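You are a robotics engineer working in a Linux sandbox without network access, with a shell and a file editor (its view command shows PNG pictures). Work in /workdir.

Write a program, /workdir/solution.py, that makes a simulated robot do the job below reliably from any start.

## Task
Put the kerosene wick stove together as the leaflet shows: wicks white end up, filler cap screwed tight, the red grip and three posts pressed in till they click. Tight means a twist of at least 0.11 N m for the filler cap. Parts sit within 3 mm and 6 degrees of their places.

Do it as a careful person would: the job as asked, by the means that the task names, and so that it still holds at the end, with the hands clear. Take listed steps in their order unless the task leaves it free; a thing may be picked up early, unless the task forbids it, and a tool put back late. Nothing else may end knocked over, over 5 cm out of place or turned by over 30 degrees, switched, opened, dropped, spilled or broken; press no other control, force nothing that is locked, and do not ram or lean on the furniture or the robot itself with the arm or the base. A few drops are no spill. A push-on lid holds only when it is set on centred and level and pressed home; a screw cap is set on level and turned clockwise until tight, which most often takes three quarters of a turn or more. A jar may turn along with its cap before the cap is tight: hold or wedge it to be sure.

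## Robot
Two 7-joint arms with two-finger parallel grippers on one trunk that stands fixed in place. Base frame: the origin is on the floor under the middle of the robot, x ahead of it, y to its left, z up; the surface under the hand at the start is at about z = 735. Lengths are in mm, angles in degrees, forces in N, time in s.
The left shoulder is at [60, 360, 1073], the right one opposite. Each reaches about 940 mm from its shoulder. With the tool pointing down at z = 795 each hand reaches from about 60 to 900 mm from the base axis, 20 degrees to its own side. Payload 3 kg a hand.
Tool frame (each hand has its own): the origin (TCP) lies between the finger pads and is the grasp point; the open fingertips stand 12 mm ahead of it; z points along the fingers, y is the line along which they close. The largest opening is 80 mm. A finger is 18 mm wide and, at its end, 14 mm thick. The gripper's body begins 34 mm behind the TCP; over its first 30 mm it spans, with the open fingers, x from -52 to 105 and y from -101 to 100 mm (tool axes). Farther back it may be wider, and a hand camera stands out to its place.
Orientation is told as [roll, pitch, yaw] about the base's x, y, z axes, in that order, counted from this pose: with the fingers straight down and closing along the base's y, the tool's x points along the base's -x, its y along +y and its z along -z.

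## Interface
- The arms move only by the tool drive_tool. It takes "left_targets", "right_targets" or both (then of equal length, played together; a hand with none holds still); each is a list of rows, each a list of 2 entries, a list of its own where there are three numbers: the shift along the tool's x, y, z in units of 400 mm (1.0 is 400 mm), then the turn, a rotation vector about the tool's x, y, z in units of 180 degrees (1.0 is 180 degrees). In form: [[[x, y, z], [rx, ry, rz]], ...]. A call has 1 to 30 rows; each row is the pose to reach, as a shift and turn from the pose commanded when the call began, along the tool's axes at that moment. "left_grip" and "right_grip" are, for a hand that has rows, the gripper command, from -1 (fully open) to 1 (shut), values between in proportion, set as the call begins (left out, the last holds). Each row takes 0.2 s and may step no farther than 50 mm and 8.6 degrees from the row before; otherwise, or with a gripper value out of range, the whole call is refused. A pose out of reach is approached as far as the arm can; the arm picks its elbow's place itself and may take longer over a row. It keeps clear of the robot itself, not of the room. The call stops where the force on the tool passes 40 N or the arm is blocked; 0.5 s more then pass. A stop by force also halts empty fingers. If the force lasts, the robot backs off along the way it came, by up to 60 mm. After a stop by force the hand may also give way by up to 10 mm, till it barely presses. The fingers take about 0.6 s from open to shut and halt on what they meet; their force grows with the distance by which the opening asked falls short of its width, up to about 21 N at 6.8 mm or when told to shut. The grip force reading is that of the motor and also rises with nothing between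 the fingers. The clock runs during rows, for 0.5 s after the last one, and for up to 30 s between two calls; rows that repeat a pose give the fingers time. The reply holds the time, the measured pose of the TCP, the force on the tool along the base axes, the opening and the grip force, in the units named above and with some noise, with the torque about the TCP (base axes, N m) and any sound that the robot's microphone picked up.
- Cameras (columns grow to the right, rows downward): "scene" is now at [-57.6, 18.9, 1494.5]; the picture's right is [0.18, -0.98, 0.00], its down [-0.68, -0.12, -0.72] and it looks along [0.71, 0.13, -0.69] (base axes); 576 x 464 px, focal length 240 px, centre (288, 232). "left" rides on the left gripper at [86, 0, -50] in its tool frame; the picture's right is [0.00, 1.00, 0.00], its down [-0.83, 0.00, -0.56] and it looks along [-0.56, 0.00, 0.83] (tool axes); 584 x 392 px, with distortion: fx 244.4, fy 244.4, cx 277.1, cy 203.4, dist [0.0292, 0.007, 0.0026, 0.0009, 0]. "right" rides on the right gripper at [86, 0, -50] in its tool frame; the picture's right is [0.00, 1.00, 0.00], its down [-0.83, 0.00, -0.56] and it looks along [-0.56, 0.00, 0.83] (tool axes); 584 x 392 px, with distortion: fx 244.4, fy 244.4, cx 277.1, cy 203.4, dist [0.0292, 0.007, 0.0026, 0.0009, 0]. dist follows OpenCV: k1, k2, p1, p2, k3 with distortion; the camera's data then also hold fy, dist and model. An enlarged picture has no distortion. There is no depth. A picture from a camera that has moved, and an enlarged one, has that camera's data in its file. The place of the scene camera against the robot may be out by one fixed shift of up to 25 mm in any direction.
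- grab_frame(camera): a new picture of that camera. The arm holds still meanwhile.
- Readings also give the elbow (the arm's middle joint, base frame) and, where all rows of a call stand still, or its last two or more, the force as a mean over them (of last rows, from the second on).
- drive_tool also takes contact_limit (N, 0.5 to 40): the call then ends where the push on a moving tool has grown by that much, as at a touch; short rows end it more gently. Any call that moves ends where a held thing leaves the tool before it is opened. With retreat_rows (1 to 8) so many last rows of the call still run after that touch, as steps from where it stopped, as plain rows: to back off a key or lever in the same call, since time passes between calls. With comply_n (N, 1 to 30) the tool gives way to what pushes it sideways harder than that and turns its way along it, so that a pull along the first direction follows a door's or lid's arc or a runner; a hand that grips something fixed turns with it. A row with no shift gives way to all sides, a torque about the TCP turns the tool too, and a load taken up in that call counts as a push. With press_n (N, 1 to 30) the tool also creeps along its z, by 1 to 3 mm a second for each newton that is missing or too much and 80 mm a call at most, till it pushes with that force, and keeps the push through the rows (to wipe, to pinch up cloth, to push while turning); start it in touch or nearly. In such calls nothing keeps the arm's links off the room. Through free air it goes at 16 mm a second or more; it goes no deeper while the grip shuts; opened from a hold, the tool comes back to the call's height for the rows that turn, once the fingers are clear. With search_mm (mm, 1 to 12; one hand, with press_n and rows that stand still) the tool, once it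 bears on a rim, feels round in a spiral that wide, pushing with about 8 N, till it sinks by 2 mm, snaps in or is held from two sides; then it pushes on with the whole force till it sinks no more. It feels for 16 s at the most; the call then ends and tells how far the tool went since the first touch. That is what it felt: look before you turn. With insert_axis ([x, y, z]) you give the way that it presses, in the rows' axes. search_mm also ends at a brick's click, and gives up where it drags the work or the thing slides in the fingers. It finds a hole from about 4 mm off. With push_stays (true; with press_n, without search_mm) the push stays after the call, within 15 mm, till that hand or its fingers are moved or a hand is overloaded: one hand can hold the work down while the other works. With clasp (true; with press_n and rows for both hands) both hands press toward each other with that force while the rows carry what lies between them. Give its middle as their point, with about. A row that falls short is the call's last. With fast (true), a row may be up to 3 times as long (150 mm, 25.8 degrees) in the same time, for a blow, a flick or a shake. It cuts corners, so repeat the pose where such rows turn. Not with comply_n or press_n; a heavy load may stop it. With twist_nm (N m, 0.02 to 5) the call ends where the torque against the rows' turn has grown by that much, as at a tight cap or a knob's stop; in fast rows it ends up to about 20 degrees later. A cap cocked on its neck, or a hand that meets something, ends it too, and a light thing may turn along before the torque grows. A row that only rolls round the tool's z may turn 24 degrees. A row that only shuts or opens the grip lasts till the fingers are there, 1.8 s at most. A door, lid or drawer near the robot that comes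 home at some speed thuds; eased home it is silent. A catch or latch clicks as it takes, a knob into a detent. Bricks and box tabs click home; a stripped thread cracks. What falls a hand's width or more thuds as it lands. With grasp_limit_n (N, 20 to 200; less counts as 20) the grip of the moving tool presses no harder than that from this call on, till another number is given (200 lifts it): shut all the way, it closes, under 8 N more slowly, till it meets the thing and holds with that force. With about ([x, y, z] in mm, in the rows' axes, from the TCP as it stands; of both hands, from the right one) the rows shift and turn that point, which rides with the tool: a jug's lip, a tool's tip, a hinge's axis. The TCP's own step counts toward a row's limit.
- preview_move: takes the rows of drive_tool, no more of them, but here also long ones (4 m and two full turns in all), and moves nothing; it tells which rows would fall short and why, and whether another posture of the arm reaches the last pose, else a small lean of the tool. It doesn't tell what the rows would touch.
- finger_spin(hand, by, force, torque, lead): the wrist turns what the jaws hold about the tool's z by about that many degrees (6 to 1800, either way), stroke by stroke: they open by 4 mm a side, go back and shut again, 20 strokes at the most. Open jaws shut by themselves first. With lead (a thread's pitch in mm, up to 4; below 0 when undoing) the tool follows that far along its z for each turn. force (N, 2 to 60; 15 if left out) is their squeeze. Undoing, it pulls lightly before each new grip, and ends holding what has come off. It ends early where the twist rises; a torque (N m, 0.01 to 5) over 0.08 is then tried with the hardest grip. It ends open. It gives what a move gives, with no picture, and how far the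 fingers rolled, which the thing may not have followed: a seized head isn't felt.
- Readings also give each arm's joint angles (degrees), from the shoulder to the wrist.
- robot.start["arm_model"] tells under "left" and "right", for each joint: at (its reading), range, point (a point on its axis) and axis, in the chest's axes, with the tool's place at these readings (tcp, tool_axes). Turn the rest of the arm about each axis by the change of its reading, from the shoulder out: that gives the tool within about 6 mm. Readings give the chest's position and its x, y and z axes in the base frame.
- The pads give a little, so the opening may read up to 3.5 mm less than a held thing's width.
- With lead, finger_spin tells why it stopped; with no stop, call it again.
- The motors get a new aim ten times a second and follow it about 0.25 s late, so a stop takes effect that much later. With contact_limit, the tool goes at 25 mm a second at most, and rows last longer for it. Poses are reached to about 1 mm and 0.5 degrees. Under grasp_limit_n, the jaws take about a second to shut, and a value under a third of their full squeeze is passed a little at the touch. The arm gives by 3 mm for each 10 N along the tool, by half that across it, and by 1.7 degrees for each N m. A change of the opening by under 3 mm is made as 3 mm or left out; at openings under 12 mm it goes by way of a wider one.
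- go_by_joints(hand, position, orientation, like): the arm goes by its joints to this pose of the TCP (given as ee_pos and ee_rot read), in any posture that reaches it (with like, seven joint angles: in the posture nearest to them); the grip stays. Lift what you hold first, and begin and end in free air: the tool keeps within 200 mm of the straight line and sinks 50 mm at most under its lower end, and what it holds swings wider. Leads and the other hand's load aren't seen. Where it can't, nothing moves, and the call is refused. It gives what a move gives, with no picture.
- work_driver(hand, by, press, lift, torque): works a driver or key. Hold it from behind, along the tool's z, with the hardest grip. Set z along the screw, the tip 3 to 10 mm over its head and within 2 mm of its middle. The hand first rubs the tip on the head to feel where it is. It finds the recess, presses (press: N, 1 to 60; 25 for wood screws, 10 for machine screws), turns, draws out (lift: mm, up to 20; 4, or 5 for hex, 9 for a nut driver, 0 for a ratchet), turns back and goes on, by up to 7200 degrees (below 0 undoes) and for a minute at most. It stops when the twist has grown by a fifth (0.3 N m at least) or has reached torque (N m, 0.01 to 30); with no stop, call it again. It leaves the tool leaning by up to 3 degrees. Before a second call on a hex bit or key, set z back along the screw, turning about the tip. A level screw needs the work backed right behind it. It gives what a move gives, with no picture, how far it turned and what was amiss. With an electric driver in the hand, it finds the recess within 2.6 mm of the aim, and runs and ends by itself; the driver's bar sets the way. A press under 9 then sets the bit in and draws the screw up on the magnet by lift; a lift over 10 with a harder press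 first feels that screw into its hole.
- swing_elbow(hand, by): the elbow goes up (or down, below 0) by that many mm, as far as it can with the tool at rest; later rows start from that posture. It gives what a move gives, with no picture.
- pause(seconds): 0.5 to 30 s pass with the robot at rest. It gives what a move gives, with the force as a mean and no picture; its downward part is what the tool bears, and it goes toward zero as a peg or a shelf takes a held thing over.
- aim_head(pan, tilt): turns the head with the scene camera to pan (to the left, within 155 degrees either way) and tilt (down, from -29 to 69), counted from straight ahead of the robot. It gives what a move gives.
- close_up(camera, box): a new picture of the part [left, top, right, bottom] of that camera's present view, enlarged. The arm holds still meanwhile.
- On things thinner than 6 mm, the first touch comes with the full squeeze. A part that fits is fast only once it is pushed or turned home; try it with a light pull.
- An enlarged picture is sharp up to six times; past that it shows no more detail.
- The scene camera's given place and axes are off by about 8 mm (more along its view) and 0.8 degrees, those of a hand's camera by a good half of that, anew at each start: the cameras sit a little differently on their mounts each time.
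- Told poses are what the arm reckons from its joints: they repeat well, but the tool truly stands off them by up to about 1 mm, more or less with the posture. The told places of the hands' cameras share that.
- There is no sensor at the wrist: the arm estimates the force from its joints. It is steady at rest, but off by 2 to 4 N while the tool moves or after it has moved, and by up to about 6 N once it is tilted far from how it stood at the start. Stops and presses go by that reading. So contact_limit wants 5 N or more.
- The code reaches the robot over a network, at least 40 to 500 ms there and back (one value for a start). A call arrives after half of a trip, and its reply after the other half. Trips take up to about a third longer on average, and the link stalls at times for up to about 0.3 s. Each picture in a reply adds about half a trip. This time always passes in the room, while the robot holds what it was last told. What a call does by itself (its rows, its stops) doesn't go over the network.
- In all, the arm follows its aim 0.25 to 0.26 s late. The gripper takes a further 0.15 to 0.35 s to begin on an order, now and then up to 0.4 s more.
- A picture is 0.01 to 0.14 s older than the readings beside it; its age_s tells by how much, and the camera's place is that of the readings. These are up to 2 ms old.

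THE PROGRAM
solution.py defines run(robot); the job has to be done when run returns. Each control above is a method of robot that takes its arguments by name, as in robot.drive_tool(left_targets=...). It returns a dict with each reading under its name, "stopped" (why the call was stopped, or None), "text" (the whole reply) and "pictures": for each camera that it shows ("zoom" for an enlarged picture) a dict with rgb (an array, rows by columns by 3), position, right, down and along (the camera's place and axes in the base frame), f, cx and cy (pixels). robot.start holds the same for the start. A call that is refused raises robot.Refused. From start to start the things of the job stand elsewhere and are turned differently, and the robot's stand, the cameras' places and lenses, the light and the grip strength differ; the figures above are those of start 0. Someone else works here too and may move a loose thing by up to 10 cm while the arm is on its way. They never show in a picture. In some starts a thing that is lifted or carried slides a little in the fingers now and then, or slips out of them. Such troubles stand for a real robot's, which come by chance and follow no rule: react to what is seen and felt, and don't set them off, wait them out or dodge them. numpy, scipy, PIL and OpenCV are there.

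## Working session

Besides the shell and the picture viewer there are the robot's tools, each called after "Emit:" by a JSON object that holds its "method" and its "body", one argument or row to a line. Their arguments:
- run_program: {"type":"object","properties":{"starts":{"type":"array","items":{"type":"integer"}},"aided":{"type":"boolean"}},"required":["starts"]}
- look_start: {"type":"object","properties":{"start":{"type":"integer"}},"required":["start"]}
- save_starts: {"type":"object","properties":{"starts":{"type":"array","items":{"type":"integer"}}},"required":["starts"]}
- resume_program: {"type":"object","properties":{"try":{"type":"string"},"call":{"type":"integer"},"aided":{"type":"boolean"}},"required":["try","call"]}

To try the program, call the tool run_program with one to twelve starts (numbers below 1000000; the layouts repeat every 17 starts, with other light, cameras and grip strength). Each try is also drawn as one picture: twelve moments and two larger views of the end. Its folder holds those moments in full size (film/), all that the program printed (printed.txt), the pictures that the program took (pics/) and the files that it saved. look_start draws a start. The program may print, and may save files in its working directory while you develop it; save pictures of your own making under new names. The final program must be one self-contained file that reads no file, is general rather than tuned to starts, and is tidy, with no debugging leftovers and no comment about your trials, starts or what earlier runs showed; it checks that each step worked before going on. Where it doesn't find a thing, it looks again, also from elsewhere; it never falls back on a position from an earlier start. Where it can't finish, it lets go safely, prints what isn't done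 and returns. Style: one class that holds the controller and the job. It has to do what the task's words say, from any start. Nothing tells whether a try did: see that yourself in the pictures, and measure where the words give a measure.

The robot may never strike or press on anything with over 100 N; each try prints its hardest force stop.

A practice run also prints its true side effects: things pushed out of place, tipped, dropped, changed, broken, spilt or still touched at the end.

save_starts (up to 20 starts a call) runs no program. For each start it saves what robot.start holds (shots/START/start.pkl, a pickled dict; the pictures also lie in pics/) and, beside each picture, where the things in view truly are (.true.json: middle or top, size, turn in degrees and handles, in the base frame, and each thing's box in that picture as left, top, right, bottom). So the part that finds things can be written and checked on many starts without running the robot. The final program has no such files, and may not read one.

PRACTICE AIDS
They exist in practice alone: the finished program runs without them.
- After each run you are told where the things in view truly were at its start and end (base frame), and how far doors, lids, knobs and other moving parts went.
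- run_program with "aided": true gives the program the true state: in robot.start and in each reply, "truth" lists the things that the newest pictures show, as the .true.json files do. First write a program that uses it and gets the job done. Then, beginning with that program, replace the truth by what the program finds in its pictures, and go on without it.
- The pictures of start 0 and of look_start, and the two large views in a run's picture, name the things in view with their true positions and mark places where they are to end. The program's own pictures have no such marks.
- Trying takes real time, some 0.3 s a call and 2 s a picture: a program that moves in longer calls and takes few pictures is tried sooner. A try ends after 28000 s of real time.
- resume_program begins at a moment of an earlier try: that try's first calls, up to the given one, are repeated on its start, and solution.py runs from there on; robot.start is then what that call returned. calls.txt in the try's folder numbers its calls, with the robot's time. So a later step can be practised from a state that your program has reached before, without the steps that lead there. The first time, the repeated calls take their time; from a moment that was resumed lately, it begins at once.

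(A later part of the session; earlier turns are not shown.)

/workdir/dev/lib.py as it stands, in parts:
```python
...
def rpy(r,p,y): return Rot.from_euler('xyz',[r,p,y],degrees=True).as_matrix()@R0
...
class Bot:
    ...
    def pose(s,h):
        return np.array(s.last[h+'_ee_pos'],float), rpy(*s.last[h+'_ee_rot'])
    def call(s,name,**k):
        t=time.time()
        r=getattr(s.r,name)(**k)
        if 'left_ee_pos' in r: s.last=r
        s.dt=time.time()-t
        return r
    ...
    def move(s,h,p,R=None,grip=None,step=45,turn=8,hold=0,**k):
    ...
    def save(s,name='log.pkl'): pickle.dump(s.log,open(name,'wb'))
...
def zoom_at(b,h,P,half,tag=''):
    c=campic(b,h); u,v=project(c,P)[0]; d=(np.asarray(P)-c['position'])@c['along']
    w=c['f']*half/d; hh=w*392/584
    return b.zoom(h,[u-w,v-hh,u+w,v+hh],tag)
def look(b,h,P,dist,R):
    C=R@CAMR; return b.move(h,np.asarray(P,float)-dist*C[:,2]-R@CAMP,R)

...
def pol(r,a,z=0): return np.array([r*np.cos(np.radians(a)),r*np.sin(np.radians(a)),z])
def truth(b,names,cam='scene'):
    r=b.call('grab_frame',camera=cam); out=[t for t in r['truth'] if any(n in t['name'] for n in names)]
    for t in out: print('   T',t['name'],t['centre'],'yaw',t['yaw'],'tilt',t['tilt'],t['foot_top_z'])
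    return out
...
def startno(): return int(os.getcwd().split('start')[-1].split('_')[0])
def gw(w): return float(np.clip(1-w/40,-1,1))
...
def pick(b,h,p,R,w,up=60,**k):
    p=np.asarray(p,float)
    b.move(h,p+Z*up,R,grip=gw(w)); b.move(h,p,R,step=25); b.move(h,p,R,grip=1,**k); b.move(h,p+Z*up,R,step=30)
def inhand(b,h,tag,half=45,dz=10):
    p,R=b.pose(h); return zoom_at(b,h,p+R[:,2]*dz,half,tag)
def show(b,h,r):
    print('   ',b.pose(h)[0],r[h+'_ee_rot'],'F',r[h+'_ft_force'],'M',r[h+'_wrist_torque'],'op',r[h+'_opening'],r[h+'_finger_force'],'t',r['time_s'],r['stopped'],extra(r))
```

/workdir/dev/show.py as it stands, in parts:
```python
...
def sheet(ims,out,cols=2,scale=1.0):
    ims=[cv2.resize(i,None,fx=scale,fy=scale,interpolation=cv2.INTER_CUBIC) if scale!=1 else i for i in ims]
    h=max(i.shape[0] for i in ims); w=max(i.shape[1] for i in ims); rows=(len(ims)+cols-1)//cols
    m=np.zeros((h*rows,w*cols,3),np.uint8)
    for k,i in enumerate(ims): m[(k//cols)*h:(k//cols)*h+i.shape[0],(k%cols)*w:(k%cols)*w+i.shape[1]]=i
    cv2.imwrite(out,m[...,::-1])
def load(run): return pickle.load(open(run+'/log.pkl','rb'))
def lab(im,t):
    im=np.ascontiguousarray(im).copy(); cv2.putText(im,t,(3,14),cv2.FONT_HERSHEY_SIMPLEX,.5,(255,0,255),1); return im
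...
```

```bash
cd /workdir; cat >> dev/lib.py <<'E'
import sys
def tolog():
    sys.stdout=open('log.txt','w',buffering=1)
def rz(a): return Rot.from_euler('z',a,degrees=True).as_matrix()
def tow(b,h,T,T2,width=40,z=811):
    N=T+pol(87,180); N2=T2+pol(87,180)
    b.move(h,N+Z*900,V,grip=gw(width+8)); b.move(h,N+Z*z,V,step=25); b.move(h,N+Z*z,V,grip=1)
    b.move(h,N2+Z*z,V,step=10); b.move(h,N2+Z*z,V,grip=gw(width+8)); b.move(h,N2+Z*900,V)
def find(b,name,cam='scene'):
    return [t for t in b.call('grab_frame',camera=cam)['truth'] if name in t['name']]
E
cat > solution.py <<'E'
import sys,os
sys.path.insert(0,'/workdir/dev')
from lib import *
def run(robot):
    tolog()
    b=Bot(robot); h='left'; v=startno()//17
    try: job(b,v)
    finally: b.save()
def job(b,v):
    h='left'
    T=np.array([809.6,90.2,0])
    b.move('right',[450,-450,1030],V)
    if v<2:
        pick(b,h,[627,130,764.5-1],V,45,up=100); inhand(b,h,'cap')
        N=T+pol(87,180)
        b.move(h,N+Z*845,V); inhand(b,h,'cap above')
        r=b.move(h,N+Z*805,V,contact_limit=6,step=3); inhand(b,h,'cap on'); truth(b,['cap','tank'],h)
        if v==0:
            for k in range(2):
                r=b.call('finger_spin',hand=h,by=720,force=20,torque=0.16,lead=3); show(b,h,r); b.cmd[h]=b.pose(h)
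                inhand(b,h,'cap spun'); truth(b,['cap','tank'],h)
        else:
            for k in range(5):
                p,R=b.cmd[h]
                r=b.move(h,p,R@rz(150),turn=12,press_n=5,twist_nm=0.16); show(b,h,r)
                inhand(b,h,'cap turned'); truth(b,['cap','tank'],h)
                p,R=b.cmd[h]; b.move(h,p,R,grip=gw(38))
                if r['stopped']: break
                b.move(h,p,V,turn=22); b.move(h,p,V,grip=1)
        b.move(h,b.pose(h)[0]+Z*70,V,grip=gw(45)); inhand(b,h,'cap done',45,70); truth(b,['cap','tank'],h)
        T2=np.array([730,90.2,0]) ; 
        pick(b,h,[636,-2,766.5-1],V,40,up=100); inhand(b,h,'grip')
        b.move(h,[600,60,865],V); b.move(h,[560,60,735+18.5],V,contact_limit=6,step=25); b.move(h,b.cmd[h][0],V,grip=gw(40)); b.move(h,[560,60,900],V)
        T2=np.array([690,70.2,0])
        tow(b,h,T,T2,30,z=814); truth(b,['cap','tank','grip'],h)
        g=find(b,'grip')[0]['centre']
        pick(b,h,[g[0],g[1],g[2]+9],V,40,up=110); inhand(b,h,'grip')
        S=T2+pol(87,-60)+[0,v*1.5,0]
        b.move(h,S+Z*850,V); inhand(b,h,'grip above')
        if v==0:
            r=b.move(h,S+Z*805,V,contact_limit=6,step=3); show(b,h,r); inhand(b,h,'grip touch'); truth(b,['grip','tank'],h)
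            for f in (10,20,30):
                r=b.move(h,b.cmd[h][0],V,press_n=f,hold=8); show(b,h,r); inhand(b,h,'grip %d'%f); truth(b,['grip','tank'],h)
        else:
            b.move(h,S+Z*838,V)
            r=b.move(h,b.cmd[h][0],V,press_n=25,search_mm=4,hold=2); show(b,h,r); inhand(b,h,'grip in'); truth(b,['grip','tank'],h)
        p=b.cmd[h][0]
        r=b.move(h,p+Z*8,V,contact_limit=5,step=1); show(b,h,r); truth(b,['grip','tank'],h)
        b.move(h,p,V);b.move(h,p,V,grip=gw(40)); b.move(h,p+Z*60,V); inhand(b,h,'grip done',45,70); truth(b,['grip','tank'],h)
        return
    T2=np.array([760,100,0.]); tow(b,h,T,T2,20); T=T2
    if v==2:
        pick(b,h,[757,280,831-12],V,70,up=130); inhand(b,h,'narrow',60,30)
        b.move(h,T+Z*(850+72),V); inhand(b,h,'narrow above',70,70)
        r=b.move(h,T+Z*(790+72),V,contact_limit=6,step=3); show(b,h,r); inhand(b,h,'narrow in',70,70); truth(b,['narrow','tank'],h)
        b.move(h,b.cmd[h][0],V,grip=gw(70)); b.move(h,T+Z*950,V); truth(b,['narrow','tank'],h)
        b.move(h,[500,400,1000],V)
        h='right'
        b.move(h,[784,-356,960],V)
        pick(b,h,[784,-356,837-5],V,20,up=140); inhand(b,h,'wide',80,40); truth(b,['wide'],h)
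        R=rpy(0,0,-56.5); P=T+pol(50,213.5)
        b.move(h,P+Z*985,R); inhand(b,h,'wide above',90,80); truth(b,['wide'],h)
        b.move(h,P+Z*(830+85),R,step=20)
        r=b.move(h,P+Z*(790+85),R,contact_limit=6,step=3); show(b,h,r); inhand(b,h,'wide in',90,80); truth(b,['wide','tank'],h)
        b.move(h,b.cmd[h][0],R,grip=gw(14)); b.move(h,P+Z*985,R); truth(b,['wide','tank'],h)
        R1=rpy(0,0,-72); pick(b,h,np.array([792,-125,855-4])+pol(63.5,198),R1,20,up=160); inhand(b,h,'drum',90,40); truth(b,['drum'],h)
        P=T+pol(63.5,213.5)
        b.move(h,P+Z*1011,R); inhand(b,h,'drum above',100,90); truth(b,['drum'],h)
        b.move(h,P+Z*(830+104),R,step=20)
        r=b.move(h,P+Z*(790+104),R,contact_limit=6,step=3); show(b,h,r); inhand(b,h,'drum in',100,90); truth(b,['drum','tank'],h)
        b.move(h,b.cmd[h][0],R,grip=gw(16)); b.move(h,P+Z*985,R); truth(b,['drum','wide','narrow','tank'],h)
        b.move(h,[450,-450,1030],V)
        h='left'
        pick(b,h,[625,224,774-3],V,30,up=180); inhand(b,h,'spreader',50,20)
        b.move(h,T+Z*951,V); inhand(b,h,'spr above',70,50)
        r=b.move(h,T+Z*890,V,contact_limit=6,step=3); show(b,h,r); inhand(b,h,'spr in',70,30); truth(b,['spr','tank'],h)
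        b.move(h,b.cmd[h][0],V,grip=gw(30)); b.move(h,T+Z*1000,V); inhand(b,h,'end',100,120);truth(b,['spr','drum','wide','narrow','tank'],h)
    if v==3:
        b.move(h,[500,400,1000],V)
        h='right'; R=rpy(0,0,90)
        for k,y in enumerate((-175,-220,-265)):
            h='right'
            b.move(h,[677,y,960],R); pick(b,h,[677,y,857],R,28,up=100); inhand(b,h,'post',70,50)
            if k<2:
                b.move(h,[610,40,957],R); b.move(h,[610,40,865],R)
                r=b.move(h,[610,40,850],R,contact_limit=5,step=2); show(b,h,r)
                b.move(h,[610,40,857.5],R); b.move(h,[610,40,857.5],R,grip=gw(28)); b.move(h,[610,40,960],R); truth(b,['post'],h)
                b.move(h,[600,-400,1000],R)
                h='left'; b.move(h,[610,40,1000],V)
                R2=rpy(0,0,0) if k==1 else rpy(0,-10,0)
                pick(b,h,[610,40,857],R2,28,up=130)
            else: R2=R
            S=T+pol(84,(0,120,240)[k])
            b.move(h,S+Z*987,R2); b.move(h,S+Z*935,R2); inhand(b,h,'post above',90,80)
            if k!=1:
                r=b.move(h,S+Z*900,R2,contact_limit=6,step=3); show(b,h,r); truth(b,['post'],h)
                for f in (10,20,30):
                    r=b.move(h,b.cmd[h][0],R2,press_n=f,hold=8,insert_axis=(R2.T@-Z).tolist()); show(b,h,r); truth(b,['post'],h)
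            else:
                r=b.move(h,b.cmd[h][0],R2,press_n=28,search_mm=4,hold=2); show(b,h,r); truth(b,['post'],h)
            inhand(b,h,'post in',90,80)
            p=b.cmd[h][0]; b.move(h,p,grip=gw(28)); b.move(h,p+Z*90); truth(b,['post','tank'],h)
            if h=='left': b.move(h,[500,400,1000],V)
        b.move('right',[450,-450,1030],V)
        h='left'; C=np.array([683,425,0.])
        look(b,h,C+Z*760,260,rpy(0,34,0)); zoom_at(b,h,C+Z*760,170,'pan'); truth(b,['pan'],h)
E
```

```text
(no output)
```

Emit:
{"method": "run_program", "body": {
  "starts": [9,26,43,60],
  "aided": true
}}

```text
start 9: the program ran to its end; ended at 127 s after 63 calls; force stops 0; side effects: none; picture: runs/010_start9/film.png
truly, at the start (base frame, mm): wick tube middle [660.0, -82.0, 770.0], turned -149.0 degrees; wick tube middle [549.0, -51.0, 741.0], turned -89.0 degrees; wick tube middle [694.0, -95.0, 770.0], turned -98.0 degrees; wick tube middle [566.0, -126.0, 758.0], turned -54.0 degrees; wick tube middle [578.0, -274.0, 770.0], turned -87.0 degrees; wick tube middle [585.0, -216.0, 770.0], turned -91.0 degrees; narrow pierced sleeve middle [757.0, 280.0, 789.0], turned -90.0 degrees; wide pierced sleeve middle [784.0, -306.0, 792.0], turned 147.0 degrees; burner drum middle [792.0, -125.0, 801.0], turned -90.0 degrees; flame spreader middle [625.0, 224.0, 760.0], turned 4.0 degrees; pan support middle [683.0, 425.0, 757.0], turned -75.0 degrees; filler cap middle [627.0, 130.0, 756.0], turned -90.0 degrees; wick raiser grip middle [636.0, -2.0, 757.0], turned -42.0 degrees; stove post middle [677.0, -175.0, 814.0], turned -90.0 degrees; stove post middle [677.0, -220.0, 814.0], turned -90.0 degrees; stove post middle [677.0, -265.0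, 814.0], turned -90.0 degrees
truly, at the end (base frame, mm): wick tube middle [660.0, -82.0, 770.0], turned -149.0 degrees; wick tube middle [549.0, -51.0, 741.0], turned -89.0 degrees; wick tube middle [694.0, -95.0, 770.0], turned -98.0 degrees; wick tube middle [566.0, -126.0, 758.0], turned -54.0 degrees; wick tube middle [578.0, -274.0, 770.0], turned -87.0 degrees; wick tube middle [585.0, -216.0, 770.0], turned -91.0 degrees; wide pierced sleeve middle [784.0, -306.0, 792.0], turned 147.0 degrees; burner drum middle [795.0, -130.0, 801.0], turned -89.0 degrees; flame spreader middle [625.0, 224.0, 760.0], turned 4.0 degrees; pan support middle [683.0, 425.0, 757.0], turned -75.0 degrees; filler cap middle [725.0, 152.0, 810.0], turned -171.0 degrees; wick raiser grip middle [738.0, -10.0, 757.0], turned -42.0 degrees; stove post middle [677.0, -175.0, 814.0], turned -90.0 degrees; stove post middle [677.0, -220.0, 814.0], turned -90.0 degrees; stove post middle [677.0, -265.0, 814.0], turned -90.0 degrees; stove work board middle [747.0, 90.0, 753.0], turned -90.0 degrees

start 26: the program ran to its end; ended at 81 s after 53 calls; force stops 2, the hardest at 44 N; side effects: none; picture: runs/010_start26/film.png
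truly, at the start (base frame, mm): wick tube middle [660.0, -82.0, 770.0], turned -149.0 degrees; wick tube middle [549.0, -51.0, 741.0], turned -89.0 degrees; wick tube middle [694.0, -95.0, 770.0], turned -98.0 degrees; wick tube middle [566.0, -126.0, 758.0], turned -54.0 degrees; wick tube middle [578.0, -274.0, 770.0], turned -87.0 degrees; wick tube middle [585.0, -216.0, 770.0], turned -91.0 degrees; narrow pierced sleeve middle [757.0, 280.0, 789.0], turned -90.0 degrees; wide pierced sleeve middle [784.0, -306.0, 792.0], turned 147.0 degrees; burner drum middle [792.0, -125.0, 801.0], turned -90.0 degrees; flame spreader middle [625.0, 224.0, 760.0], turned 4.0 degrees; pan support middle [683.0, 425.0, 757.0], turned -75.0 degrees; filler cap middle [627.0, 130.0, 756.0], turned -90.0 degrees; wick raiser grip middle [636.0, -2.0, 757.0], turned -42.0 degrees; stove post middle [677.0, -175.0, 814.0], turned -90.0 degrees; stove post middle [677.0, -220.0, 814.0], turned -90.0 degrees; stove post middle [677.0, -265.0, 814.0], turned -90.0 degrees
truly, at the end (base frame, mm): wick tube middle [660.0, -82.0, 770.0], turned -149.0 degrees; wick tube middle [549.0, -51.0, 741.0], turned -89.0 degrees; wick tube middle [694.0, -95.0, 770.0], turned -98.0 degrees; wick tube middle [566.0, -126.0, 758.0], turned -54.0 degrees; wick tube middle [578.0, -274.0, 770.0], turned -88.0 degrees; wick tube middle [585.0, -216.0, 770.0], turned -91.0 degrees; wide pierced sleeve middle [784.0, -306.0, 792.0], turned 147.0 degrees; burner drum middle [798.0, -133.0, 801.0], turned -89.0 degrees; flame spreader middle [625.0, 224.0, 760.0], turned 3.0 degrees; pan support middle [683.0, 425.0, 757.0], turned -75.0 degrees; filler cap middle [603.0, 74.0, 811.0], turned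 -156.0 degrees; wick raiser grip middle [560.0, 60.0, 745.0], turned -42.0 degrees; stove post middle [677.0, -175.0, 814.0], turned -90.0 degrees; stove post middle [677.0, -220.0, 814.0], turned -90.0 degrees; stove post middle [677.0, -265.0, 814.0], turned -90.0 degrees; stove tank middle [689.0, 81.0, 782.0], turned -85.0 degrees

start 43: the program ran to its end; ended at 111 s after 69 calls; force stops 0; side effects: none; picture: runs/010_start43/film.png
truly, at the start (base frame, mm): wick tube middle [660.0, -82.0, 770.0], turned -149.0 degrees; wick tube middle [549.0, -51.0, 741.0], turned -89.0 degrees; wick tube middle [694.0, -95.0, 770.0], turned -98.0 degrees; wick tube middle [566.0, -126.0, 758.0], turned -54.0 degrees; wick tube middle [578.0, -274.0, 770.0], turned -87.0 degrees; wick tube middle [585.0, -216.0, 770.0], turned -91.0 degrees; narrow pierced sleeve middle [757.0, 280.0, 789.0], turned -90.0 degrees; wide pierced sleeve middle [784.0, -306.0, 792.0], turned 147.0 degrees; burner drum middle [792.0, -125.0, 801.0], turned -90.0 degrees; flame spreader middle [625.0, 224.0, 760.0], turned 4.0 degrees; pan support middle [683.0, 425.0, 757.0], turned -75.0 degrees; filler cap middle [627.0, 130.0, 756.0], turned -90.0 degrees; wick raiser grip middle [636.0, -2.0, 757.0], turned -42.0 degrees; stove post middle [677.0, -175.0, 814.0], turned -90.0 degrees; stove post middle [677.0, -220.0, 814.0], turned -90.0 degrees; stove post middle [677.0, -265.0, 814.0], turned -90.0 degrees
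truly, at the end (base frame, mm): wick tube middle [660.0, -82.0, 770.0], turned -149.0 degrees; wick tube middle [549.0, -51.0, 741.0], turned -89.0 degrees; wick tube middle [694.0, -95.0, 770.0], turned -98.0 degrees; wick tube middle [566.0, -126.0, 758.0], turned -54.0 degrees; wick tube middle [578.0, -274.0, 770.0], turned -88.0 degrees; wick tube middle [585.0, -216.0, 770.0], turned -91.0 degrees; narrow pierced sleeve middle [760.0, 99.0, 839.0], turned -90.0 degrees; wide pierced sleeve middle [760.0, 100.0, 842.0], turned 91.0 degrees; burner drum middle [761.0, 99.0, 851.0], turned -75.0 degrees; flame spreader middle [761.0, 100.0, 886.0], turned 3.0 degrees; pan support middle [683.0, 425.0, 757.0], turned -75.0 degrees; filler cap middle [627.0, 130.0, 756.0], turned -90.0 degrees; wick raiser grip middle [636.0, -2.0, 757.0], turned -42.0 degrees; stove post middle [677.0, -175.0, 814.0], turned -90.0 degrees; stove post middle [677.0, -220.0, 814.0], turned -90.0 degrees; stove post middle [677.0, -265.0, 814.0], turned -90.0 degrees

start 60: the program ran to its end; ended at 155 s after 97 calls; force stops 0; side effects: none; picture: runs/010_start60/film.png
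truly, at the start (base frame, mm): wick tube middle [660.0, -82.0, 770.0], turned -149.0 degrees; wick tube middle [549.0, -51.0, 741.0], turned -89.0 degrees; wick tube middle [694.0, -95.0, 770.0], turned -98.0 degrees; wick tube middle [566.0, -126.0, 758.0], turned -54.0 degrees; wick tube middle [578.0, -274.0, 770.0], turned -87.0 degrees; wick tube middle [585.0, -216.0, 770.0], turned -91.0 degrees; narrow pierced sleeve middle [757.0, 280.0, 789.0], turned -90.0 degrees; wide pierced sleeve middle [784.0, -306.0, 792.0], turned 147.0 degrees; burner drum middle [792.0, -125.0, 801.0], turned -90.0 degrees; flame spreader middle [625.0, 224.0, 760.0], turned 4.0 degrees; pan support middle [683.0, 425.0, 757.0], turned -75.0 degrees; filler cap middle [627.0, 130.0, 756.0], turned -90.0 degrees; wick raiser grip middle [636.0, -2.0, 757.0], turned -42.0 degrees; stove post middle [677.0, -175.0, 814.0], turned -90.0 degrees; stove post middle [677.0, -220.0, 814.0], turned -90.0 degrees; stove post middle [677.0, -265.0, 814.0], turned -90.0 degrees
truly, at the end (base frame, mm): wick tube middle [660.0, -82.0, 770.0], turned -149.0 degrees; wick tube middle [549.0, -51.0, 741.0], turned -89.0 degrees; wick tube middle [694.0, -95.0, 770.0], turned -98.0 degrees; wick tube middle [566.0, -126.0, 758.0], turned -54.0 degrees; wick tube middle [578.0, -274.0, 770.0], turned -88.0 degrees; wick tube middle [585.0, -216.0, 770.0], turned -91.0 degrees; narrow pierced sleeve middle [757.0, 280.0, 789.0], turned -90.0 degrees; wide pierced sleeve middle [784.0, -306.0, 792.0], turned 147.0 degrees; burner drum middle [792.0, -125.0, 801.0], turned -90.0 degrees; flame spreader middle [625.0, 224.0, 760.0], turned 3.0 degrees; pan support middle [683.0, 425.0, 757.0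], turned -75.0 degrees; filler cap middle [627.0, 130.0, 756.0], turned -90.0 degrees; wick raiser grip middle [636.0, -2.0, 757.0], turned -42.0 degrees; stove post middle [846.0, 99.0, 864.0], turned -90.0 degrees; stove post middle [721.0, 173.0, 865.0], turned -81.0 degrees; stove post middle [719.0, 28.0, 864.0], turned -90.0 degrees
```

```bash
cd /workdir; for s in 9 26; do echo == $s; cut -c1-330 runs/010_start$s/log.txt | grep -v "^move.*t [0-9.]*  $" ; done
```

```text
== 9
move left [722.6  90.2 805. ] [0. 0. 0.] err [-0.4 -0.  13.9] [ 0.   0.1 -0.1] F [0.7, 1.4, 2.2] op 28.2 t 12.7 stopped in row 11 (left hand): the force on the tool changed by as much as was asked; the commanded pose now lies on the row's line, as far along as the tool got 
   T filler cap [722.0, 90.0, 811.0] yaw -90.0 tilt 0 [803.0, 820.0]
    [728.6  90.  816.1] [-0.9, 0.4, -0.6] F [-0.8, 0.7, -0.6] M [-0.1, 0.0, -0.03] op 0.0 0.0 t 66.8 the grip shut on nothing fingers rolled: 306.0 | strokes: 5
   T filler cap [725.0, 152.0, 810.0] yaw -171.0 tilt 0 [801.0, 818.0]
    [728.6  90.  816.1] [-0.9, 0.4, -0.6] F [-0.8, 0.7, -0.4] M [-0.1, 0.0, -0.03] op 0.0 0.0 t 69.7 the jaws are shut, and hold nothing fingers rolled: 0.0 | strokes: 0
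   T filler cap [725.0, 152.0, 810.0] yaw -171.0 tilt 0 [801.0, 818.0]
   T filler cap [725.0, 152.0, 810.0] yaw -171.0 tilt 0 [801.0, 818.0]
   T filler cap [725.0, 152.0, 810.0] yaw -171.0 tilt 0 [801.0, 818.0]
   T wick raiser grip [559.0, 60.0, 745.0] yaw -42.0 tilt 0 [735.0, 754.0]
move left [733.5  -5.1 805. ] [0. 0. 0.] err [ 0.2  0.  14.8] [-0.6 -0.2 -0.2] F [0.8, 1.1, 1.4] op 22.8 t 111.7 stopped in row 13 (left hand): the force on the tool changed by as much as was asked; the commanded pose now lies on the row's line, as far along as the tool got 
    [733.7  -5.1 819.8] [-0.6, -0.2, -0.2] F [0.8, 1.1, 1.4] M [-0.1, 0.13, 0.04] op 22.8 34.2 t 111.7 stopped in row 13 (left hand): the force on the tool changed by as much as was asked; the commanded pose now lies on the row's line, as far along as the tool got 
   T wick raiser grip [734.0, -5.0, 810.0] yaw -42.0 tilt 0 [800.0, 820.0]
    [734.7  -6.6 819.1] [-1.1, -0.4, -0.1] F [-1.1, 1.5, 9.1] M [-0.87, -0.11, -0.14] op 22.8 34.1 t 114.8 None 
   T wick raiser grip [735.0, -7.0, 810.0] yaw -42.0 tilt 1 [799.0, 820.0]
    [736.7  -7.9 818.6] [-1.4, -0.9, -0.1] F [-2.9, 3.3, 19.6] M [-1.67, -0.6, -0.21] op 22.8 34.6 t 118.0 None 
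   T wick raiser grip [737.0, -8.0, 809.0] yaw -42.0 tilt 1 [799.0, 819.0]
    [738.2  -8.9 818.1] [-1.6, -0.7, -0.3] F [-5.1, 1.6, 27.8] M [-2.25, -0.55, -0.27] op 22.8 34.7 t 121.1 None 
   T wick raiser grip [738.0, -9.0, 809.0] yaw -42.0 tilt 2 [799.0, 819.0]
move left [738.2  -8.9 826.1] [0. 0. 0.] err [ 1.1  0.3 -8.1] [-1.8  -0.8  -0.21] F [0.7, -1.6, 2.6] op 22.8 t 122.6 stopped in row 1 (left hand): the force on the tool changed by as much as was asked; the commanded pose now lies on the row's line, as far along as the tool got 
    [739.3  -8.6 818. ] [-1.8, -0.8, -0.2] F [0.7, -1.6, 2.6] M [0.07, 0.1, 0.12] op 22.8 34.0 t 122.6 stopped in row 1 (left hand): the force on the tool changed by as much as was asked; the commanded pose now lies on the row's line, as far along as the tool got 
   T wick raiser grip [739.0, -9.0, 809.0] yaw -42.0 tilt 2 [798.0, 819.0]
   T wick raiser grip [738.0, -10.0, 757.0] yaw -42.0 tilt 0 [747.0, 766.0]
== 26
move left [722.6  90.2 805. ] [0. 0. 0.] err [-0.3 -0.2 14.2] [0. 0. 0.] F [-0.9, 0.5, 1.2] op 28.1 t 13.7 stopped in row 11 (left hand): the force on the tool changed by as much as was asked; the commanded pose now lies on the row's line, as far along as the tool got 
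   T filler cap [722.0, 90.0, 811.0] yaw -90.0 tilt 0 [803.0, 820.0]
move left [722.3  90.  819.2] [   0.    0. -150.] err [ 0.  -0.1 -0.2] [-0.28 -0.48 81.8 ] F [0.5, 1.7, -0.9] op 28.1 t 17.1 stopped in row 7 (left hand): the torque grew by the amount asked; the commanded pose is now the measured one 
    [722.3  89.9 819. ] [0.5, -0.1, -68.2] F [0.5, 1.7, -0.9] M [0.03, 0.14, 0.09] op 28.1 36.1 t 17.1 stopped in row 7 (left hand): the torque grew by the amount asked; the commanded pose is now the measured one 
   T filler cap [722.0, 90.0, 811.0] yaw -158.0 tilt 0 [802.0, 820.0]
   T filler cap [722.0, 90.0, 811.0] yaw -158.0 tilt 0 [802.0, 820.0]
   T filler cap [604.0, 71.0, 811.0] yaw -158.0 tilt 0 [802.0, 820.0]
   T wick raiser grip [560.0, 60.0, 745.0] yaw -42.0 tilt 0 [735.0, 754.0]
move left [560.  60. 754.] [0. 0. 0.] err [-0.3 -0.4 20.9] [ 0.  -0.2  0.1] F [-0.4, 0.8, 0.4] op 41.2 t 50.5 stopped in row 5 (left hand): the force on the tool passed its limit at 40 N (the readings are from after the stop); the commanded pose is now the measured one stops so far: 1, the hardest at 40 N
move left [560.  60. 754.] [0. 0. 0.] err [ 3.3 -1.9 19.2] [-0.37 -3.5   1.09] F [-2.4, 2.1, 3.5] op 8.2 t 51.6 stopped in row 1 (left hand): the force on the tool passed its limit at 44 N (the readings are from after the stop); the commanded pose is now the measured one stops so far: 2, the hardest at 44 N
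move left [560.  60. 864.] [0. 0. 0.] err [ 0.6 -0.7 -0.4] [ 0.   0.5 -0.1] F [-0.6, -0.2, -1.5] op 39.3 t 53.2  stops so far: 2, the hardest at 44 N
move left [733.5  -3.6 850. ] [0. 0. 0.] err [ 0.3 -0.6 -1.9] [ 0.2  0.7 -0.1] F [0.9, 0.7, 0.1] op 39.3 t 55.1  stops so far: 2, the hardest at 44 N
move left [733.5  -3.6 838. ] [0. 0. 0.] err [ 0.3 -0.7 -1.9] [ 0.1  0.5 -0.1] F [-0.4, -0.6, 0.6] op 39.3 t 56.2  stops so far: 2, the hardest at 44 N
move left [733.5  -3.6 838. ] [0. 0. 0.] err [  2.8  -3.7 -19.2] [-1.41  0.16  3.6 ] F [1.5, 0.0, 5.6] op 39.3 t 74.5  the left tool went since the first touch: [1.4, -2.3, -1.2] | stops so far: 2, the hardest at 44 N
    [736.3  -7.3 818.8] [-1.4, 0.2, 3.6] F [1.5, 0.0, 5.6] M [-0.52, -0.02, 0.16] op 39.3 0.0 t 74.5 None the left tool went since the first touch: [1.4, -2.3, -1.2] | stops so far: 2, the hardest at 44 N
   T wick raiser grip [560.0, 60.0, 745.0] yaw -42.0 tilt 0 [735.0, 754.0]
move left [736.3  -7.3 826.8] [0. 0. 0.] err [-1.1  1.1 -5.9] [0.1 0.  1.2] F [0.1, 1.7, 2.0] op 39.3 t 76.9 stopped in row 6 (left hand): the force on the tool changed by as much as was asked; the commanded pose now lies on the row's line, as far along as the tool got stops so far: 2, the hardest at 44 N
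    [735.2  -6.2 820.9] [0.1, 0.0, 1.2] F [0.1, 1.7, 2.0] M [-0.14, -0.01, -0.1] op 39.3 0.0 t 76.9 stopped in row 6 (left hand): the force on the tool changed by as much as was asked; the commanded pose now lies on the row's line, as far along as the tool got stops so far: 2, the hardest at 44 N
   T wick raiser grip [560.0, 60.0, 745.0] yaw -42.0 tilt 0 [735.0, 754.0]
move left [736.3  -7.3 818.8] [0. 0. 0.] err [-0.4 -0.4  2.2] [ 0.1  0.2 -0.7] F [0.4, 1.8, 3.5] op 39.7 t 78.0  stops so far: 2, the hardest at 44 N
move left [736.3  -7.3 818.8] [0. 0. 0.] err [-0.3 -0.4  2.1] [ 0.1  0.2 -0.7] F [-0.2, 2.2, 4.5] op 39.7 t 78.9  stops so far: 2, the hardest at 44 N
move left [736.3  -7.3 878.8] [0. 0. 0.] err [-1.  -1.2 -1.6] [ 0.8   0.39 -0.8 ] F [-0.4, 0.9, -0.8] op 39.3 t 80.0  stops so far: 2, the hardest at 44 N
   T wick raiser grip [560.0, 60.0, 745.0] yaw -42.0 tilt 0 [735.0, 754.0]
```

```bash
cd /workdir; for s in 43 60; do echo == $s; cut -c1-330 runs/010_start$s/log.txt | grep -v "^move.*t [0-9.]*  $" ; done
```

```text
== 43
move left [760. 100. 862.] [0. 0. 0.] err [ 0.2 -0.9  7.3] [ 0.1 -0.1 -0.1] F [-0.6, -0.1, -0.7] op 51.3 t 29.5 stopped in row 20 (left hand): the force on the tool changed by as much as was asked; the commanded pose now lies on the row's line, as far along as the tool got 
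    [760.2  99.1 869.3] [0.1, -0.1, -0.1] F [-0.6, -0.1, -0.7] M [-0.02, 0.11, 0.14] op 51.3 28.6 t 29.5 stopped in row 20 (left hand): the force on the tool changed by as much as was asked; the commanded pose now lies on the row's line, as far along as the tool got 
   T narrow pierced sleeve [760.0, 99.0, 839.0] yaw -90.0 tilt 0 [797.0, 881.0]
   T narrow pierced sleeve [760.0, 99.0, 839.0] yaw -90.0 tilt 0 [797.0, 881.0]
   T wide pierced sleeve [784.0, -307.0, 932.0] yaw 147.0 tilt 0 [886.0, 977.0]
   T wide pierced sleeve [759.0, 100.0, 944.0] yaw 91.0 tilt 1 [899.0, 990.0]
move right [718.3  72.4 875. ] [  0.    0.  -56.5] err [-1.1  0.8  6.9] [-0.03 -0.14  0.1 ] F [1.2, 0.7, 2.5] op 3.3 t 56.9 stopped in row 14 (right hand): the force on the tool changed by as much as was asked; the commanded pose now lies on the row's line, as far along as the tool got 
    [717.2  73.2 881.9] [0.1, -0.1, -56.4] F [1.2, 0.7, 2.5] M [-0.11, 0.1, 0.15] op 3.3 28.6 t 56.9 stopped in row 14 (right hand): the force on the tool changed by as much as was asked; the commanded pose now lies on the row's line, as far along as the tool got 
   T wide pierced sleeve [760.0, 100.0, 842.0] yaw 91.0 tilt 0 [797.0, 887.0]
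   T wide pierced sleeve [760.0, 100.0, 842.0] yaw 91.0 tilt 0 [797.0, 887.0]
   T burner drum [793.0, -126.0, 960.0] yaw -90.0 tilt 1 [905.0, 1015.0]
   T burner drum [760.0, 98.0, 956.0] yaw -75.0 tilt 1 [901.0, 1011.0]
move right [707.  65. 894.] [  0.    0.  -56.5] err [ 0.2 -0.1 10.9] [ 0.22  0.03 -0.  ] F [-0.3, 0.3, -0.2] op 3.5 t 80.3 stopped in row 13 (right hand): the force on the tool changed by as much as was asked; the commanded pose now lies on the row's line, as far along as the tool got 
    [707.2  64.9 904.9] [0.1, 0.2, -56.5] F [-0.3, 0.3, -0.2] M [-0.08, -0.2, 0.18] op 3.5 30.1 t 80.3 stopped in row 13 (right hand): the force on the tool changed by as much as was asked; the commanded pose now lies on the row's line, as far along as the tool got 
   T burner drum [761.0, 99.0, 851.0] yaw -75.0 tilt 0 [797.0, 905.0]
   T narrow pierced sleeve [760.0, 99.0, 839.0] yaw -90.0 tilt 0 [797.0, 881.0]
   T wide pierced sleeve [760.0, 100.0, 842.0] yaw 91.0 tilt 0 [797.0, 887.0]
   T burner drum [761.0, 99.0, 851.0] yaw -75.0 tilt 0 [797.0, 905.0]
move left [760. 100. 890.] [0. 0. 0.] err [-0.4  0.   7.4] [-0.1  0.  -0.1] F [-1.0, -1.5, 0.3] op 15.0 t 105.6 stopped in row 21 (left hand): the force on the tool changed by as much as was asked; the commanded pose now lies on the row's line, as far along as the tool got 
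    [759.6 100.  897.4] [-0.1, 0.0, -0.1] F [-1.0, -1.5, 0.3] M [0.09, 0.06, 0.05] op 15.0 29.0 t 105.6 stopped in row 21 (left hand): the force on the tool changed by as much as was asked; the commanded pose now lies on the row's line, as far along as the tool got 
   T flame spreader [761.0, 100.0, 887.0] yaw 3.0 tilt 0 [873.0, 900.0]
   T narrow pierced sleeve [760.0, 99.0, 839.0] yaw -90.0 tilt 0 [797.0, 881.0]
   T wide pierced sleeve [760.0, 100.0, 842.0] yaw 91.0 tilt 0 [797.0, 887.0]
   T burner drum [761.0, 99.0, 851.0] yaw -75.0 tilt 0 [797.0, 905.0]
   T flame spreader [761.0, 100.0, 886.0] yaw 3.0 tilt 0 [873.0, 900.0]
== 60
move right [610  40 850] [ 0.  0. 90.] err [-0.2  0.2  6.7] [-0.1  0.1 -0.1] F [1.0, -0.6, 1.4] op 13.3 t 29.4 stopped in row 7 (right hand): the force on the tool changed by as much as was asked; the commanded pose now lies on the row's line, as far along as the tool got 
    [609.8  40.2 856.7] [0.1, 0.1, 89.9] F [1.0, -0.6, 1.4] M [-0.04, 0.03, 0.08] op 13.3 36.9 t 29.4 stopped in row 7 (right hand): the force on the tool changed by as much as was asked; the commanded pose now lies on the row's line, as far along as the tool got 
   T stove post [610.0, 39.0, 814.0] yaw -90.0 tilt 0 [747.0, 881.0]
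   T stove post [677.0, -220.0, 814.0] yaw -90.0 tilt 0 [747.0, 881.0]
   T stove post [677.0, -265.0, 814.0] yaw -90.0 tilt 0 [747.0, 881.0]
move left [844. 100. 900.] [  0. -10.   0.] err [-0.4 -0.6  8.1] [-0.1  -0.1  -0.12] F [-0.3, -0.1, 0.2] op 13.3 t 51.6 stopped in row 11 (left hand): the force on the tool changed by as much as was asked; the commanded pose now lies on the row's line, as far along as the tool got 
    [843.6  99.4 908.1] [-0.1, -10.1, -0.1] F [-0.3, -0.1, 0.2] M [0.08, -0.05, 0.19] op 13.3 37.0 t 51.6 stopped in row 11 (left hand): the force on the tool changed by as much as was asked; the commanded pose now lies on the row's line, as far along as the tool got 
   T stove post [844.0, 100.0, 865.0] yaw -90.0 tilt 0 [798.0, 932.0]
   T stove post [677.0, -220.0, 814.0] yaw -90.0 tilt 0 [747.0, 881.0]
   T stove post [677.0, -265.0, 814.0] yaw -90.0 tilt 0 [747.0, 881.0]
    [844.1  99.  907.9] [-0.2, -10.2, -0.1] F [-1.6, 0.3, 9.3] M [0.11, 0.09, 0.19] op 13.3 37.2 t 54.4 None 
   T stove post [844.0, 99.0, 865.0] yaw -90.0 tilt 0 [798.0, 932.0]
   T stove post [677.0, -220.0, 814.0] yaw -90.0 tilt 0 [747.0, 881.0]
   T stove post [677.0, -265.0, 814.0] yaw -90.0 tilt 0 [747.0, 881.0]
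move left [844.1  99.  907.9] [  0. -10.   0.] err [-0.1 -0.7 -0.7] [-0.  -0.3 -0.2] F [-7.8, 1.4, 18.7] op 13.3 t 57.1  heard: snap
    [844.   98.3 907.2] [0.0, -10.3, -0.2] F [-7.8, 1.4, 18.7] M [0.15, 0.1, 0.13] op 13.3 36.3 t 57.1 None heard: snap
   T stove post [844.0, 99.0, 864.0] yaw -90.0 tilt 0 [797.0, 931.0]
   T stove post [677.0, -220.0, 814.0] yaw -90.0 tilt 0 [747.0, 881.0]
   T stove post [677.0, -265.0, 814.0] yaw -90.0 tilt 0 [747.0, 881.0]
    [845.1  98.4 907. ] [0.1, -10.3, 0.2] F [-8.8, 4.2, 30.2] M [0.0, 0.1, 0.16] op 13.3 37.0 t 59.8 None 
   T stove post [845.0, 99.0, 864.0] yaw -90.0 tilt 1 [797.0, 931.0]
   T stove post [677.0, -220.0, 814.0] yaw -90.0 tilt 0 [747.0, 881.0]
   T stove post [677.0, -265.0, 814.0] yaw -90.0 tilt 0 [747.0, 881.0]
   T stove post [846.0, 98.0, 864.0] yaw -90.0 tilt 0 [797.0, 931.0]
   T stove post [677.0, -220.0, 814.0] yaw -90.0 tilt 0 [747.0, 881.0]
   T stove post [677.0, -265.0, 814.0] yaw -90.0 tilt 0 [747.0, 881.0]
move right [610  40 850] [ 0.  0. 90.] err [ 1.5 -0.1  6.5] [-0.  -0.1  0. ] F [0.8, -0.4, 1.0] op 13.3 t 79.7 stopped in row 8 (right hand): the force on the tool changed by as much as was asked; the commanded pose now lies on the row's line, as far along as the tool got 
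    [611.5  39.9 856.5] [-0.1, 0.0, 90.0] F [0.8, -0.4, 1.0] M [-0.07, 0.07, -0.07] op 13.3 37.0 t 79.7 stopped in row 8 (right hand): the force on the tool changed by as much as was asked; the commanded pose now lies on the row's line, as far along as the tool got 
   T stove post [846.0, 98.0, 864.0] yaw -90.0 tilt 0 [797.0, 931.0]
   T stove post [609.0, 40.0, 814.0] yaw -90.0 tilt 0 [747.0, 881.0]
   T stove post [677.0, -265.0, 814.0] yaw -90.0 tilt 0 [747.0, 881.0]
move left [718.  172.7 935. ] [0. 0. 0.] err [  0.6  -0.9 -28.7] [ 0.5 -0.2 -0.9] F [4.1, -0.1, 6.1] op 13.0 t 116.2  the left tool went since the first touch: [0.2, -0.4, -1.5]
    [718.6 171.8 906.3] [0.5, -0.2, -0.9] F [4.1, -0.1, 6.1] M [0.08, 0.09, 0.08] op 13.0 37.0 t 116.2 None the left tool went since the first touch: [0.2, -0.4, -1.5]
   T stove post [846.0, 98.0, 864.0] yaw -90.0 tilt 0 [797.0, 931.0]
   T stove post [719.0, 172.0, 865.0] yaw -76.0 tilt 2 [798.0, 932.0]
   T stove post [677.0, -265.0, 814.0] yaw -90.0 tilt 0 [747.0, 881.0]
   T stove post [846.0, 98.0, 864.0] yaw -90.0 tilt 0 [797.0, 931.0]
   T stove post [721.0, 173.0, 865.0] yaw -81.0 tilt 0 [798.0, 932.0]
   T stove post [677.0, -265.0, 814.0] yaw -90.0 tilt 0 [747.0, 881.0]
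move right [718.   27.3 900. ] [ 0.  0. 90.] err [-0.3 -0.8  8.5] [0. 0. 0.] F [0.4, 1.7, -0.1] op 13.3 t 137.1 stopped in row 11 (right hand): the force on the tool changed by as much as was asked; the commanded pose now lies on the row's line, as far along as the tool got 
    [717.7  26.5 908.5] [0.0, 0.0, 90.0] F [0.4, 1.7, -0.1] M [-0.19, 0.0, 0.1] op 13.3 37.2 t 137.1 stopped in row 11 (right hand): the force on the tool changed by as much as was asked; the commanded pose now lies on the row's line, as far along as the tool got 
   T stove post [846.0, 98.0, 864.0] yaw -90.0 tilt 0 [797.0, 931.0]
   T stove post [721.0, 173.0, 865.0] yaw -81.0 tilt 0 [798.0, 932.0]
   T stove post [718.0, 27.0, 865.0] yaw -90.0 tilt 0 [798.0, 932.0]
    [718.5  27.2 908.2] [-0.2, 0.0, 90.0] F [-0.7, 1.0, 9.2] M [-0.26, 0.1, 0.1] op 13.3 36.9 t 139.8 None 
   T stove post [846.0, 98.0, 864.0] yaw -90.0 tilt 0 [797.0, 931.0]
   T stove post [721.0, 173.0, 865.0] yaw -81.0 tilt 0 [798.0, 932.0]
   T stove post [719.0, 28.0, 865.0] yaw -90.0 tilt 0 [798.0, 932.0]
move right [718.5  27.2 908.2] [ 0.  0. 90.] err [ 0.3  0.  -0.8] [ 0.2 -0.1 -0. ] F [-4.1, -1.7, 19.2] op 13.3 t 142.5  heard: snap
    [718.8  27.2 907.4] [-0.1, -0.2, 90.0] F [-4.1, -1.7, 19.2] M [-0.31, 0.07, 0.12] op 13.3 37.1 t 142.5 None heard: snap
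   T stove post [846.0, 98.0, 864.0] yaw -90.0 tilt 0 [797.0, 931.0]
   T stove post [721.0, 173.0, 865.0] yaw -81.0 tilt 0 [798.0, 932.0]
   T stove post [719.0, 28.0, 864.0] yaw -90.0 tilt 0 [797.0, 931.0]
    [719.1  27.4 907.3] [-0.3, -0.4, 90.0] F [-9.3, -5.2, 29.9] M [-0.28, 0.13, 0.12] op 13.3 36.8 t 145.2 None 
   T stove post [846.0, 99.0, 864.0] yaw -90.0 tilt 0 [797.0, 931.0]
   T stove post [721.0, 173.0, 865.0] yaw -81.0 tilt 0 [798.0, 932.0]
   T stove post [719.0, 28.0, 864.0] yaw -90.0 tilt 0 [797.0, 931.0]
   T stove post [846.0, 99.0, 864.0] yaw -90.0 tilt 0 [797.0, 931.0]
   T stove post [721.0, 173.0, 865.0] yaw -81.0 tilt 0 [798.0, 932.0]
   T stove post [719.0, 28.0, 864.0] yaw -90.0 tilt 0 [797.0, 931.0]
   T pan support [683.0, 425.0, 757.0] yaw -75.0 tilt 0 [746.0, 769.0]
```

```bash
cd /workdir; python3 - <<'E'
import sys; sys.path.insert(0,'dev')
from show import *
A=load('runs/010_start9');B=load('runs/010_start43');C=load('runs/010_start60')
for n,L in (('A',A),('B',B),('C',C)): print(n,[(i,l['tag']) for i,l in enumerate(L)])
ims=[lab(L[i]['pic']['rgb'],L[i]['tag']) for L,i in ((A,1),(A,2),(A,3),(B,1),(B,4),(B,7),(B,10),(B,12),(C,1),(C,2),(C,4),(C,len(C)-1))]
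sheet(ims,'tmp/a.png',3,0.85)
E
tail -5 runs/010_start60/calls.txt
```

```text
A [(0, 'cap'), (1, 'cap above'), (2, 'cap on'), (3, 'cap spun'), (4, 'cap spun'), (5, 'cap done'), (6, 'grip'), (7, 'grip'), (8, 'grip above'), (9, 'grip touch'), (10, 'grip 10'), (11, 'grip 20'), (12, 'grip 30'), (13, 'grip done')]
B [(0, 'narrow'), (1, 'narrow above'), (2, 'narrow in'), (3, 'wide'), (4, 'wide above'), (5, 'wide in'), (6, 'drum'), (7, 'drum above'), (8, 'drum in'), (9, 'spreader'), (10, 'spr above'), (11, 'spr in'), (12, 'end')]
C [(0, 'post'), (1, 'post above'), (2, 'post in'), (3, 'post'), (4, 'post above'), (5, 'post in'), (6, 'post'), (7, 'post above'), (8, 'post in'), (9, 'pan')]
93 148.9 s grab_frame
94 152.3 s drive_tool
95 154.6 s drive_tool
96 154.8 s close_up
97 155.1 s grab_frame
```

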